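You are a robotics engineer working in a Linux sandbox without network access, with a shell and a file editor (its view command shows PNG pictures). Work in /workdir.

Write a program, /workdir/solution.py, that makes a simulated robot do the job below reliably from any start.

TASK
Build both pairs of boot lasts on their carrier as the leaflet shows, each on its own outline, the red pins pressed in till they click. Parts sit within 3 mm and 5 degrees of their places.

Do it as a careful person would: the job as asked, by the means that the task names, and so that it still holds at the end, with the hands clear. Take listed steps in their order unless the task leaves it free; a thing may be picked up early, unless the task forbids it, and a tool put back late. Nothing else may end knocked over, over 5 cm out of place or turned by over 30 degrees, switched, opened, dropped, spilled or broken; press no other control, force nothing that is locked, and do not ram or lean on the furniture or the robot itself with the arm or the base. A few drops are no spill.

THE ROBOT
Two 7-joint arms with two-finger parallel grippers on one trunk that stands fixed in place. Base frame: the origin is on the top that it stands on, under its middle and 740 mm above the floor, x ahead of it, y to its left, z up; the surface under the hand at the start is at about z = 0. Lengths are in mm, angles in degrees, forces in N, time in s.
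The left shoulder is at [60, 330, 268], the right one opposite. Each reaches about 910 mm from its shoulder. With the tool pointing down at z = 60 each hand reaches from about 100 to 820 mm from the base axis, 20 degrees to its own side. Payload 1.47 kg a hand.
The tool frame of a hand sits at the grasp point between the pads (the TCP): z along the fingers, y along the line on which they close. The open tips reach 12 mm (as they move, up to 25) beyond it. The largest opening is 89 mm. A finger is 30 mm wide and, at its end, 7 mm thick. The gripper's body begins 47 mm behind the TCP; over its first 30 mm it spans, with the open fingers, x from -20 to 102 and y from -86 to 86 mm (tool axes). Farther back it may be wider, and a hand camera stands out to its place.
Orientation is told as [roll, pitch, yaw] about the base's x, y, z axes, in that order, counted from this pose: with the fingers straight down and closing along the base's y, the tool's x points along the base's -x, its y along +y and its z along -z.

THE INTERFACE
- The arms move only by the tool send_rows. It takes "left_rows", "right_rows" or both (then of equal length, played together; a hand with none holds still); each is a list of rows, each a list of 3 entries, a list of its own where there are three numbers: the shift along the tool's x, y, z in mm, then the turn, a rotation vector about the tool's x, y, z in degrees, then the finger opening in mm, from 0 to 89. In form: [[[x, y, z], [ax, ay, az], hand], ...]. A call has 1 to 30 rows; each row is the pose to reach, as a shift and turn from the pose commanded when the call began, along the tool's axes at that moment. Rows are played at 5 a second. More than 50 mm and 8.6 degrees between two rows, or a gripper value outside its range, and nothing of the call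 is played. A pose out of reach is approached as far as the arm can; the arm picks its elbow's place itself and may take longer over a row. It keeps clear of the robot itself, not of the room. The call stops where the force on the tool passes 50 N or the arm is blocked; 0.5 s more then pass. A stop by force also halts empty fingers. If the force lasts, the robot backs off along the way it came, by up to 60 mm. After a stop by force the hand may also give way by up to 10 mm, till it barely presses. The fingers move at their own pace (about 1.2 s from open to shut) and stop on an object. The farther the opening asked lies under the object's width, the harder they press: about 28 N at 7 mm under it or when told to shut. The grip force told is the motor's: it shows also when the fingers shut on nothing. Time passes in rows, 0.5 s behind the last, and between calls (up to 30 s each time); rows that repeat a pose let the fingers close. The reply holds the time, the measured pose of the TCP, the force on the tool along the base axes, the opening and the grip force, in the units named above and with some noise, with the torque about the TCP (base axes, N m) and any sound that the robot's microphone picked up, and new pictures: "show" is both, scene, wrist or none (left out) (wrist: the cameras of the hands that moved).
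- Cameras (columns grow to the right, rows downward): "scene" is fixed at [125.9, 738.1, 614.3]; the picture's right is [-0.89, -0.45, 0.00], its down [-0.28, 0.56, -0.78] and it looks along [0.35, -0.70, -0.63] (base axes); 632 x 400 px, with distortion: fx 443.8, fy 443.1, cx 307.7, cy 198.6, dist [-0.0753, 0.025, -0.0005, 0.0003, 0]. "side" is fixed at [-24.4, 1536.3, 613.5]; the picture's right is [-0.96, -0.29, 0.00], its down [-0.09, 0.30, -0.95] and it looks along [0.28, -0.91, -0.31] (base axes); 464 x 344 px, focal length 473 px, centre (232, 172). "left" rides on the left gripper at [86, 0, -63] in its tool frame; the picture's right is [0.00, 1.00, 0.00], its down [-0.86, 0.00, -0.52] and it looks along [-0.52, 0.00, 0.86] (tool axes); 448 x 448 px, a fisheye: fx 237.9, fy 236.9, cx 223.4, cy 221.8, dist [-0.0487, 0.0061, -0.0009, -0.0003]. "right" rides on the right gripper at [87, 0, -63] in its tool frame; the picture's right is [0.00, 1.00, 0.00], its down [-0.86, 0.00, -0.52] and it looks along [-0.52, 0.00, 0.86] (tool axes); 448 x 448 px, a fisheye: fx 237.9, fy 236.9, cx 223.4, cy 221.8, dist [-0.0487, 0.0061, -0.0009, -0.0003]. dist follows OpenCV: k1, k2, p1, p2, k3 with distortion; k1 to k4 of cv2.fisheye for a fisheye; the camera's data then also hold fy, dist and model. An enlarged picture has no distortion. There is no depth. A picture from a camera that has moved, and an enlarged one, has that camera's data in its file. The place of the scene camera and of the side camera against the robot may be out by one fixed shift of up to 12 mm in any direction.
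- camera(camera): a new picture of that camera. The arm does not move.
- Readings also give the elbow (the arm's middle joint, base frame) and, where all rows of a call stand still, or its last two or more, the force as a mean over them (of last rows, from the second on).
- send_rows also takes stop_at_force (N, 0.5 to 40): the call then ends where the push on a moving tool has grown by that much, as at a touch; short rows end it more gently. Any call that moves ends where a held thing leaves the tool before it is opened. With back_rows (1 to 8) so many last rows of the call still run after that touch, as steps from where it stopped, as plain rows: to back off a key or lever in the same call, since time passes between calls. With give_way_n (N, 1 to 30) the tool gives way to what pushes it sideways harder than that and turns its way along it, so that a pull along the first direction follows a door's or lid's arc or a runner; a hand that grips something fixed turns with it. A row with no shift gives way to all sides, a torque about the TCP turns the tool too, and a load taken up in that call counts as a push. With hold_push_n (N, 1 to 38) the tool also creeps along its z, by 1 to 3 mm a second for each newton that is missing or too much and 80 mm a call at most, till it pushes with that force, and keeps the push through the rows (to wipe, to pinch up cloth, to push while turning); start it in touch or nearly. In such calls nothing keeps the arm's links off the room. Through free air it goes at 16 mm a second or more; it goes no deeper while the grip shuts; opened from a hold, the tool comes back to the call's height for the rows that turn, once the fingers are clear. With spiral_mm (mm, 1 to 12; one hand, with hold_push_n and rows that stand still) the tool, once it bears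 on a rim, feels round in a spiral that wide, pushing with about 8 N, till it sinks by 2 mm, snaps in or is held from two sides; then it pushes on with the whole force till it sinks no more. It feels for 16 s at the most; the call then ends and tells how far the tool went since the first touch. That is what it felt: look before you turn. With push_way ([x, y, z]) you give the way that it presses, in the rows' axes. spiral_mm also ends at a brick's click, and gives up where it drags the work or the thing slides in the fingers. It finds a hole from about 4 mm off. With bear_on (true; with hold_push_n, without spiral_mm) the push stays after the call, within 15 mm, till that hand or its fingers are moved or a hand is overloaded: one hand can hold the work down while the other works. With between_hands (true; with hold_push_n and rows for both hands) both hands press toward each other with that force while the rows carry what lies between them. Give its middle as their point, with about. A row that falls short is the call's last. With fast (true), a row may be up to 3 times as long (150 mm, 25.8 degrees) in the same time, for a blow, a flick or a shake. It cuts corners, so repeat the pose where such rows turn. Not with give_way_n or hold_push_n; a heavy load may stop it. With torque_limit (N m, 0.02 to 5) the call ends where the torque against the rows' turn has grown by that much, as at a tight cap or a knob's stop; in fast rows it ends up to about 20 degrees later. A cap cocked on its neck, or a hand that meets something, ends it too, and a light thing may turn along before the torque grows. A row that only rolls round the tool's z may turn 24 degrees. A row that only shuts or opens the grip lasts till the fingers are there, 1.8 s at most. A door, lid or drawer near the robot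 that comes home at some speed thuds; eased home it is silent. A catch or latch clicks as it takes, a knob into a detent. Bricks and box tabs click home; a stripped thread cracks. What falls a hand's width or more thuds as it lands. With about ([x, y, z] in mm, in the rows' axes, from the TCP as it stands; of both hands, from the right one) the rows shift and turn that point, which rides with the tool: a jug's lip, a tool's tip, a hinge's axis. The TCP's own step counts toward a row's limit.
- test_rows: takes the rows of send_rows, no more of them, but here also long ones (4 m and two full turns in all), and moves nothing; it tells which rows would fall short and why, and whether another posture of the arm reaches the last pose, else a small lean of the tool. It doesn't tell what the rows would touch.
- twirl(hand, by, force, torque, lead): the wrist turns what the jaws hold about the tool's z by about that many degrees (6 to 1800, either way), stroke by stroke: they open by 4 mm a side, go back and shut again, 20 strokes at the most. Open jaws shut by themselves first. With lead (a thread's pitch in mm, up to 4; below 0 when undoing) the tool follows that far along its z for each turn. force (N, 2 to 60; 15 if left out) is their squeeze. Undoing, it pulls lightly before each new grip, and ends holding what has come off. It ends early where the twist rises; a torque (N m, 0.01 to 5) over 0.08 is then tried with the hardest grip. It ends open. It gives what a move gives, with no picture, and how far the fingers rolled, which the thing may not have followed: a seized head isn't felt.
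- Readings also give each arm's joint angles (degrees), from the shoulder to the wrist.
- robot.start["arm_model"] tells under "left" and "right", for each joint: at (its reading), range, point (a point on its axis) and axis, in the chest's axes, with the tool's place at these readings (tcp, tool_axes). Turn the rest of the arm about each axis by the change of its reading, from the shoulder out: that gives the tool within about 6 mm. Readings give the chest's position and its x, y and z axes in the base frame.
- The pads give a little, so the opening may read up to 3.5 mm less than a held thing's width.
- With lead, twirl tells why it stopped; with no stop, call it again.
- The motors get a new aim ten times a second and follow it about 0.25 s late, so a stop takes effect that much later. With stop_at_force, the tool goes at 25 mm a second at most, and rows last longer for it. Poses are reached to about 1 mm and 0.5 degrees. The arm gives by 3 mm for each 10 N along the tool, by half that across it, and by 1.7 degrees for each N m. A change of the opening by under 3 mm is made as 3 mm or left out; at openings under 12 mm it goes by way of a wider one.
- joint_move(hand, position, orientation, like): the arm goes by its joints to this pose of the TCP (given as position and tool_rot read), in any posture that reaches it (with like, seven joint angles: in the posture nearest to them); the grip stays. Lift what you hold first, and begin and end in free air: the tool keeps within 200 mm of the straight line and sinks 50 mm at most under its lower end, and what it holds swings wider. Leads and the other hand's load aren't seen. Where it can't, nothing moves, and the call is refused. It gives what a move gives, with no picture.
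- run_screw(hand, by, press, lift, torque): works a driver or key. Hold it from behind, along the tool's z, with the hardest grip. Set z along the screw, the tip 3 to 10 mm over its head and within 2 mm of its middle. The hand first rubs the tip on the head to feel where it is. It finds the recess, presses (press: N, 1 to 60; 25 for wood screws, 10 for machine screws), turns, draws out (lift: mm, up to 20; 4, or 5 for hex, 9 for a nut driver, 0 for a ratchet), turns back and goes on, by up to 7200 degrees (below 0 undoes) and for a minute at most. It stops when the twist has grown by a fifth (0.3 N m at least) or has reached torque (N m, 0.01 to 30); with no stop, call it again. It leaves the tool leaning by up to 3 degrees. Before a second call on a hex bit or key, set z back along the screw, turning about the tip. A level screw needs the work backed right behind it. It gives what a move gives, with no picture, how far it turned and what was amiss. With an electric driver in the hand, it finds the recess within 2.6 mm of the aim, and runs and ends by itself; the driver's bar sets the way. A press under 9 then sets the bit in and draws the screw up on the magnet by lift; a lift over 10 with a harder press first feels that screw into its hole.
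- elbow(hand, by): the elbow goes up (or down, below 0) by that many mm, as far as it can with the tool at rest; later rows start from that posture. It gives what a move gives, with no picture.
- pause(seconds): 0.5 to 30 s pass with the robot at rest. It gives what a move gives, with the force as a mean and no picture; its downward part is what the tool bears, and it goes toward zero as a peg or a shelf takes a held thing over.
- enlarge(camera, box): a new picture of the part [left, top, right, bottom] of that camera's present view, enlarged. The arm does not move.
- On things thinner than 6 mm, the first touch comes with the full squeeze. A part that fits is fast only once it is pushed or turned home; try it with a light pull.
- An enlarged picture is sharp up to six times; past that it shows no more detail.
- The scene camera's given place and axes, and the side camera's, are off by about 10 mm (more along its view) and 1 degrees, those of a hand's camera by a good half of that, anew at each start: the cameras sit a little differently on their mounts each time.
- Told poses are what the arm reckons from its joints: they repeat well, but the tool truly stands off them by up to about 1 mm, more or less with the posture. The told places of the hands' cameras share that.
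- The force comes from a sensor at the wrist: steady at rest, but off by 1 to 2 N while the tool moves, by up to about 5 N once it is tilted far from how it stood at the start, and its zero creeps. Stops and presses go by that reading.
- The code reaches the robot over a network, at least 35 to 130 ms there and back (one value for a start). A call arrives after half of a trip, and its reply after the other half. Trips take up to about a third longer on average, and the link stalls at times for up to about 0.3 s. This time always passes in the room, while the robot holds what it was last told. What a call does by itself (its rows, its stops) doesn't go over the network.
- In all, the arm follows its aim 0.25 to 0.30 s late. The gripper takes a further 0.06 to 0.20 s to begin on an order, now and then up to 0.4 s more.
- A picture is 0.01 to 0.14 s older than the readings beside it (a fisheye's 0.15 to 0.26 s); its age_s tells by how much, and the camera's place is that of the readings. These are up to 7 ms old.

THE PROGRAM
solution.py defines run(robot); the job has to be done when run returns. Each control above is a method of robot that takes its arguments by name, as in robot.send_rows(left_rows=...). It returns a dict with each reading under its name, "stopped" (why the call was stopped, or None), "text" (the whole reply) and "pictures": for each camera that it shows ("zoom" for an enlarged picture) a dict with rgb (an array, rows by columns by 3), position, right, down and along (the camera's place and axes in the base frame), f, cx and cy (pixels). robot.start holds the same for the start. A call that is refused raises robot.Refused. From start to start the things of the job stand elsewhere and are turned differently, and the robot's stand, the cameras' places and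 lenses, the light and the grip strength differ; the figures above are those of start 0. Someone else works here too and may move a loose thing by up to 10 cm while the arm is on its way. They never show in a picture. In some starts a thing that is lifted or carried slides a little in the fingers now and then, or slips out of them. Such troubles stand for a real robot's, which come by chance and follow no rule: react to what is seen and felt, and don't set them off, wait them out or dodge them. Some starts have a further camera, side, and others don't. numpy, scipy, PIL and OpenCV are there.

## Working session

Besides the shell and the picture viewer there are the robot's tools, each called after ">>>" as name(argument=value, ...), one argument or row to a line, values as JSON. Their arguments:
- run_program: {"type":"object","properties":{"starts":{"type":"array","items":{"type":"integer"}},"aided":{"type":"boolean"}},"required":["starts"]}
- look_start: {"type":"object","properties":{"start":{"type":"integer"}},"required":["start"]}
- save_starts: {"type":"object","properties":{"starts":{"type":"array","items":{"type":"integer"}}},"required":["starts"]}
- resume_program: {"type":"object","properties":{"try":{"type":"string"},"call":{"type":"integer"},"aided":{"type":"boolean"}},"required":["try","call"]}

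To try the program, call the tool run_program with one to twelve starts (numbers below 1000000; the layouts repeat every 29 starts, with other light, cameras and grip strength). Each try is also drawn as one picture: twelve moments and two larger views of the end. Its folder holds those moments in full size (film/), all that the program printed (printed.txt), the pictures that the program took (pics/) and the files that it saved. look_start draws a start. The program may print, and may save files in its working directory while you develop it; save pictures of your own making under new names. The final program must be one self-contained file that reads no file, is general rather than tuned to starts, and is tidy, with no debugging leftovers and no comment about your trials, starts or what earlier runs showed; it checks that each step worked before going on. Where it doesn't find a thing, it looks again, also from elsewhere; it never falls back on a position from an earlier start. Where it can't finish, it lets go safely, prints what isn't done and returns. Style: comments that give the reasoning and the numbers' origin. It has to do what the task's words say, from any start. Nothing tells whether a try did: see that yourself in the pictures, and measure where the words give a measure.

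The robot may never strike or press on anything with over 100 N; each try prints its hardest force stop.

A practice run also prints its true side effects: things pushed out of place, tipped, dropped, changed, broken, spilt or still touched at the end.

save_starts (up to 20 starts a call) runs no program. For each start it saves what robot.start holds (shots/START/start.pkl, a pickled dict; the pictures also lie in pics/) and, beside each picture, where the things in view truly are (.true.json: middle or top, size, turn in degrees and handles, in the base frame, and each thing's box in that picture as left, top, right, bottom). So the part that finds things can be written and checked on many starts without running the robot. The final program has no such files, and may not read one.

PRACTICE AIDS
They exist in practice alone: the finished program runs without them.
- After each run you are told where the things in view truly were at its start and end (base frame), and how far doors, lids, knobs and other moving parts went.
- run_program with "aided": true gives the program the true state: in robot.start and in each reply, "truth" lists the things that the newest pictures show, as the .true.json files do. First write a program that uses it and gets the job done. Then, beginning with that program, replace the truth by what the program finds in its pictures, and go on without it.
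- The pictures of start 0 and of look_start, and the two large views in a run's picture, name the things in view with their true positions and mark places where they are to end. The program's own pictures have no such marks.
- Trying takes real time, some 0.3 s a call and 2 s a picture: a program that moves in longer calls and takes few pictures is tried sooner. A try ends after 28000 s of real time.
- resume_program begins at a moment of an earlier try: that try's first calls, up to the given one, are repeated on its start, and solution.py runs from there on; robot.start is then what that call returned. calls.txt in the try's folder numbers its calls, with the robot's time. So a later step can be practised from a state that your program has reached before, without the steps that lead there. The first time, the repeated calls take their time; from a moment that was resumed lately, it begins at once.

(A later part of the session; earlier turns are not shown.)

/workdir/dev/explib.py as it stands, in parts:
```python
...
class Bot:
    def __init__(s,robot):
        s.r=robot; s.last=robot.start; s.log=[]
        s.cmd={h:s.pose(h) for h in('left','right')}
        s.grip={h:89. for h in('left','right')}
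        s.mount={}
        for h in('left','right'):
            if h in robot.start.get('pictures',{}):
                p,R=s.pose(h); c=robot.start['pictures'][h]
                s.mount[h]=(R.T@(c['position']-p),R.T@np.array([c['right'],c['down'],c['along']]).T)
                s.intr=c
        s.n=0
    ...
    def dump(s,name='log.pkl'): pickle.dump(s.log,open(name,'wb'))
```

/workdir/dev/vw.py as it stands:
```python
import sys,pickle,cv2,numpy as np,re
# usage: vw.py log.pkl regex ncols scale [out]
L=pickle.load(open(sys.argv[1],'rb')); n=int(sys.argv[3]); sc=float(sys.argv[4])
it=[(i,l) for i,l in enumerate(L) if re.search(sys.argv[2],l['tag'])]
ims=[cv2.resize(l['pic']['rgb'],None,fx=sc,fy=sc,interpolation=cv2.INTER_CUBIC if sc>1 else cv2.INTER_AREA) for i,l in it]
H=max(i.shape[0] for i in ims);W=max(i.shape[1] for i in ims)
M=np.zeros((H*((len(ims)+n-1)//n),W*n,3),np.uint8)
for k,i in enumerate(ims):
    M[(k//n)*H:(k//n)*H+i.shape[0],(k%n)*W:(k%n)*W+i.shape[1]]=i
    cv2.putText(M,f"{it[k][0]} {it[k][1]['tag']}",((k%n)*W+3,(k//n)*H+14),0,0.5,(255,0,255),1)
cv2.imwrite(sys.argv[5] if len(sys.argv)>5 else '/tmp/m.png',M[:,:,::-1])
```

View /tmp/m.png

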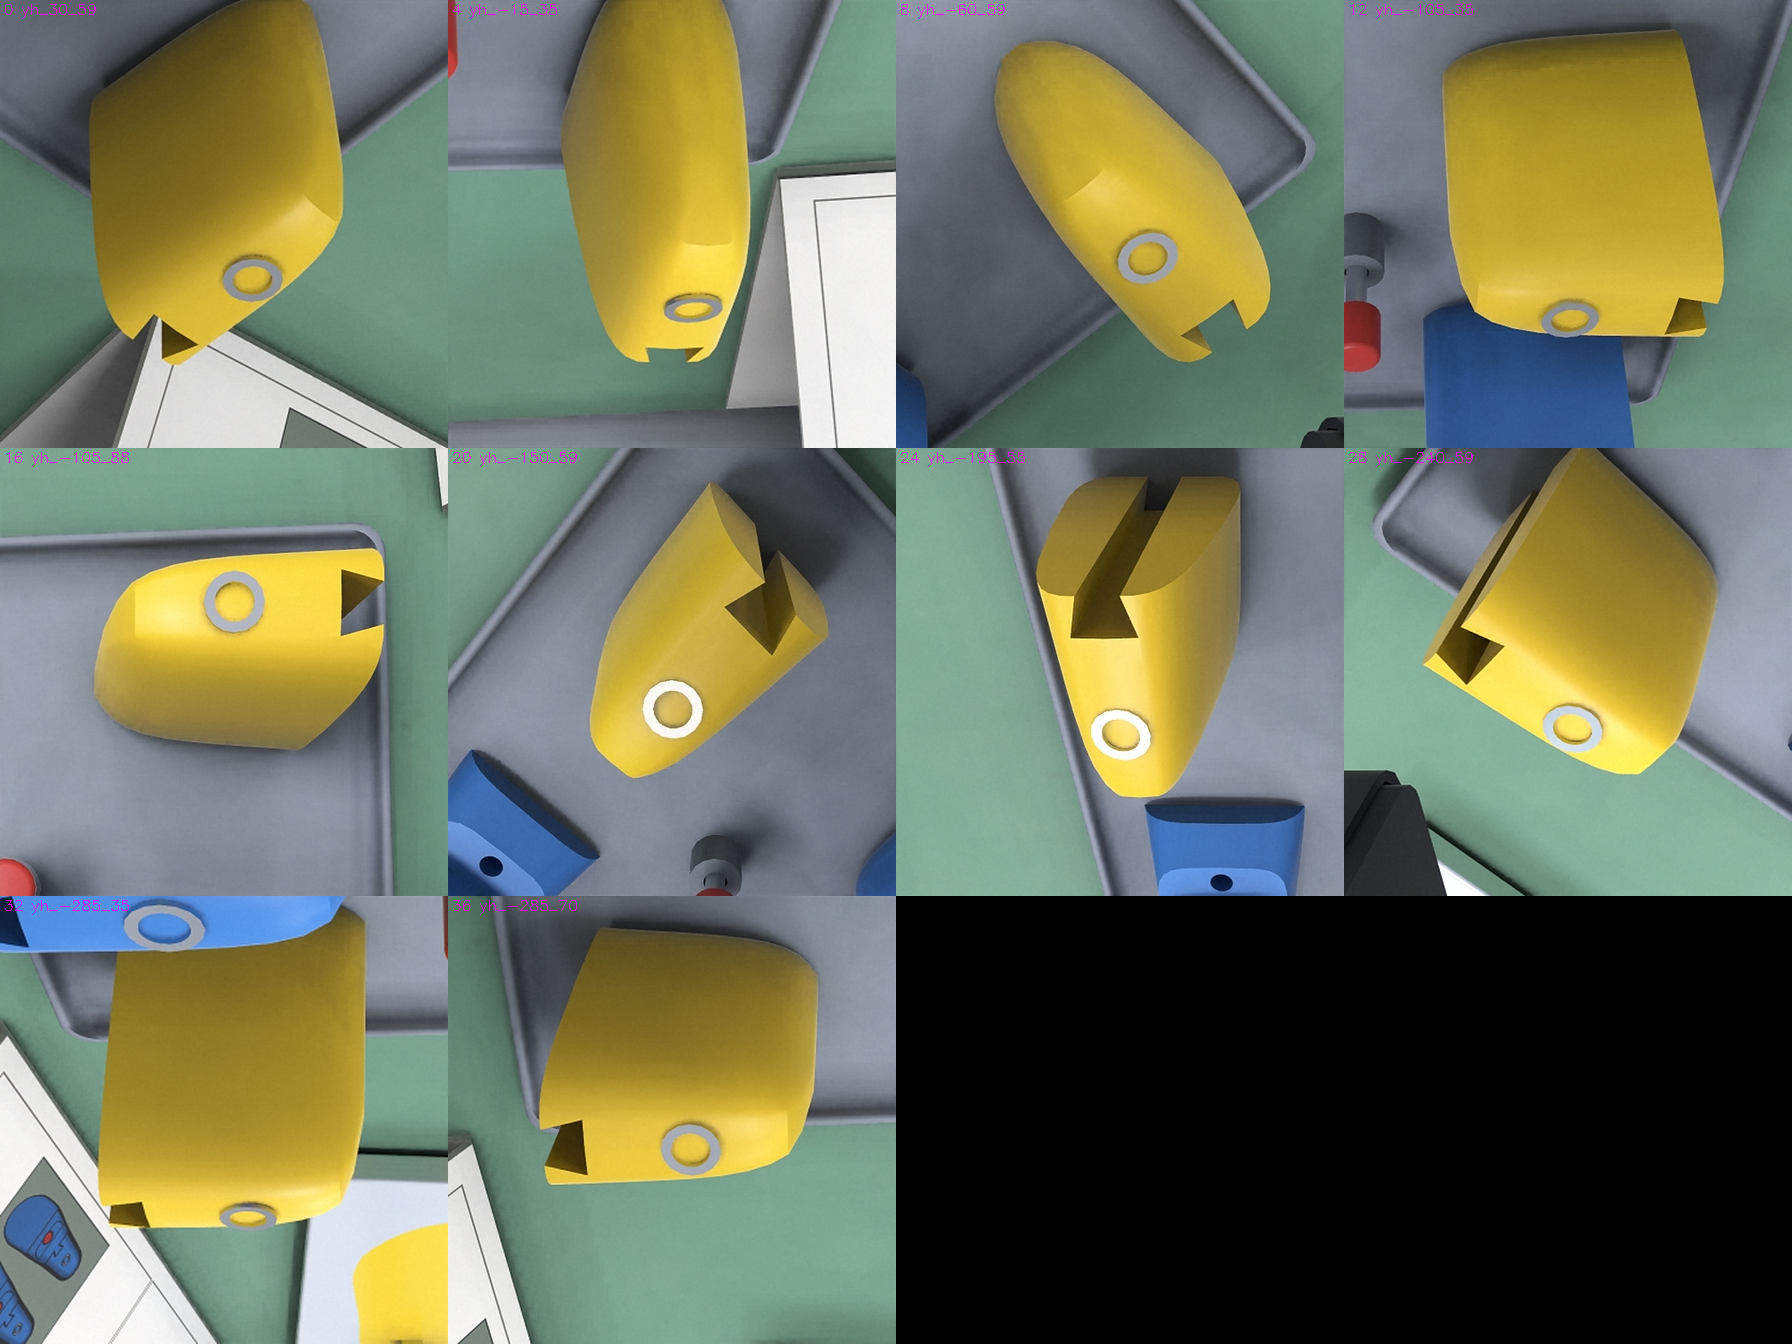

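View /tmp/m2.png

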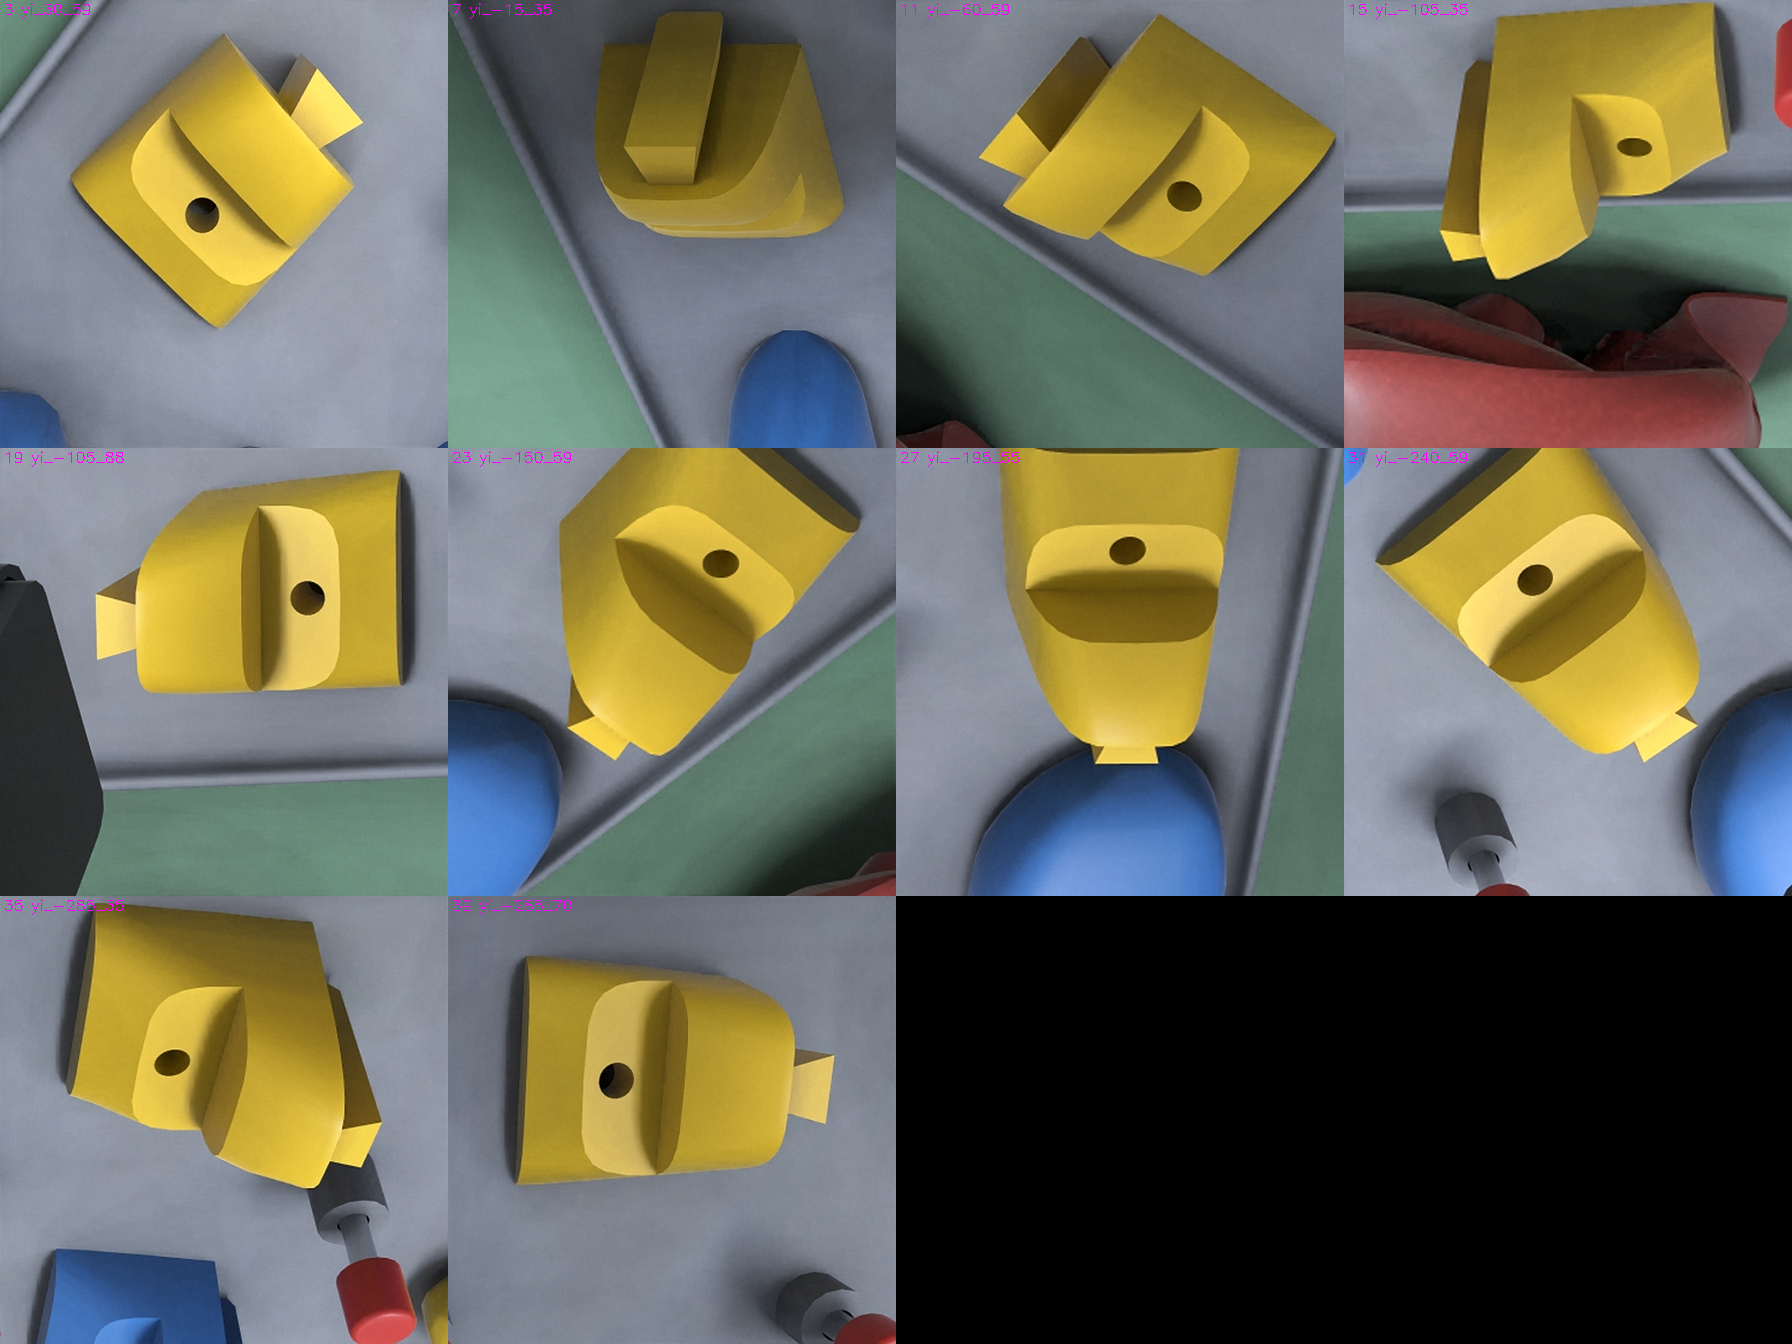

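View /tmp/m3.png

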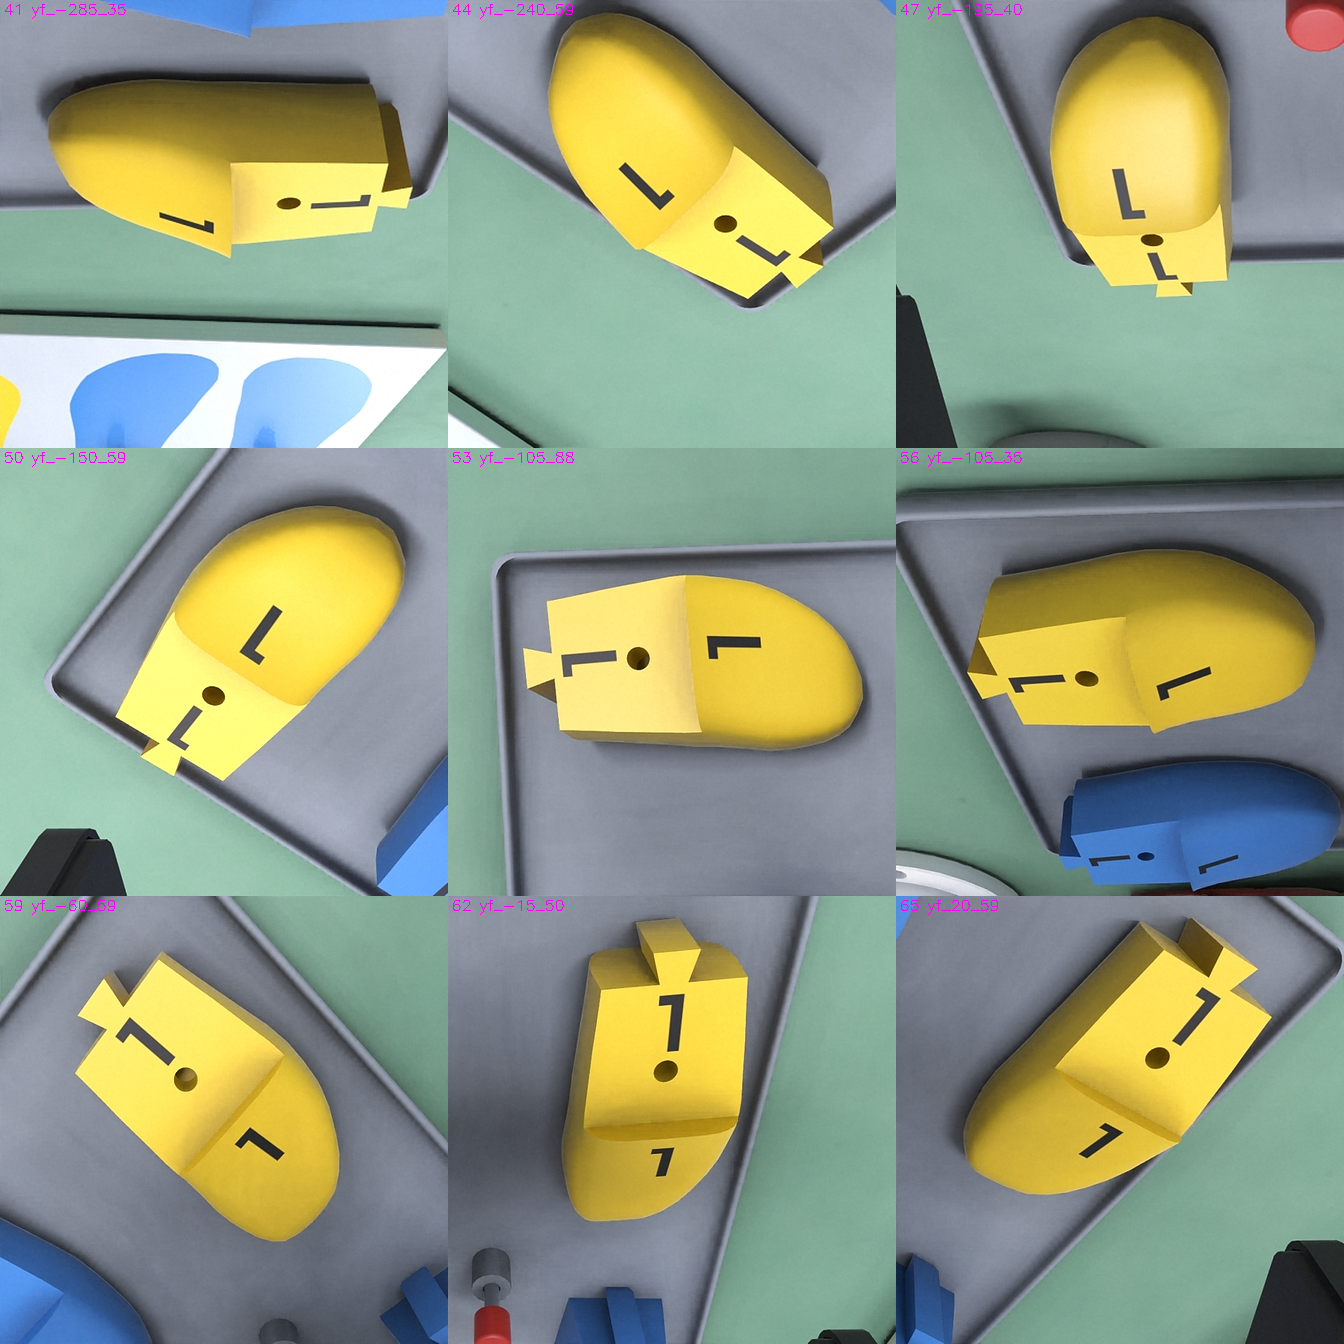

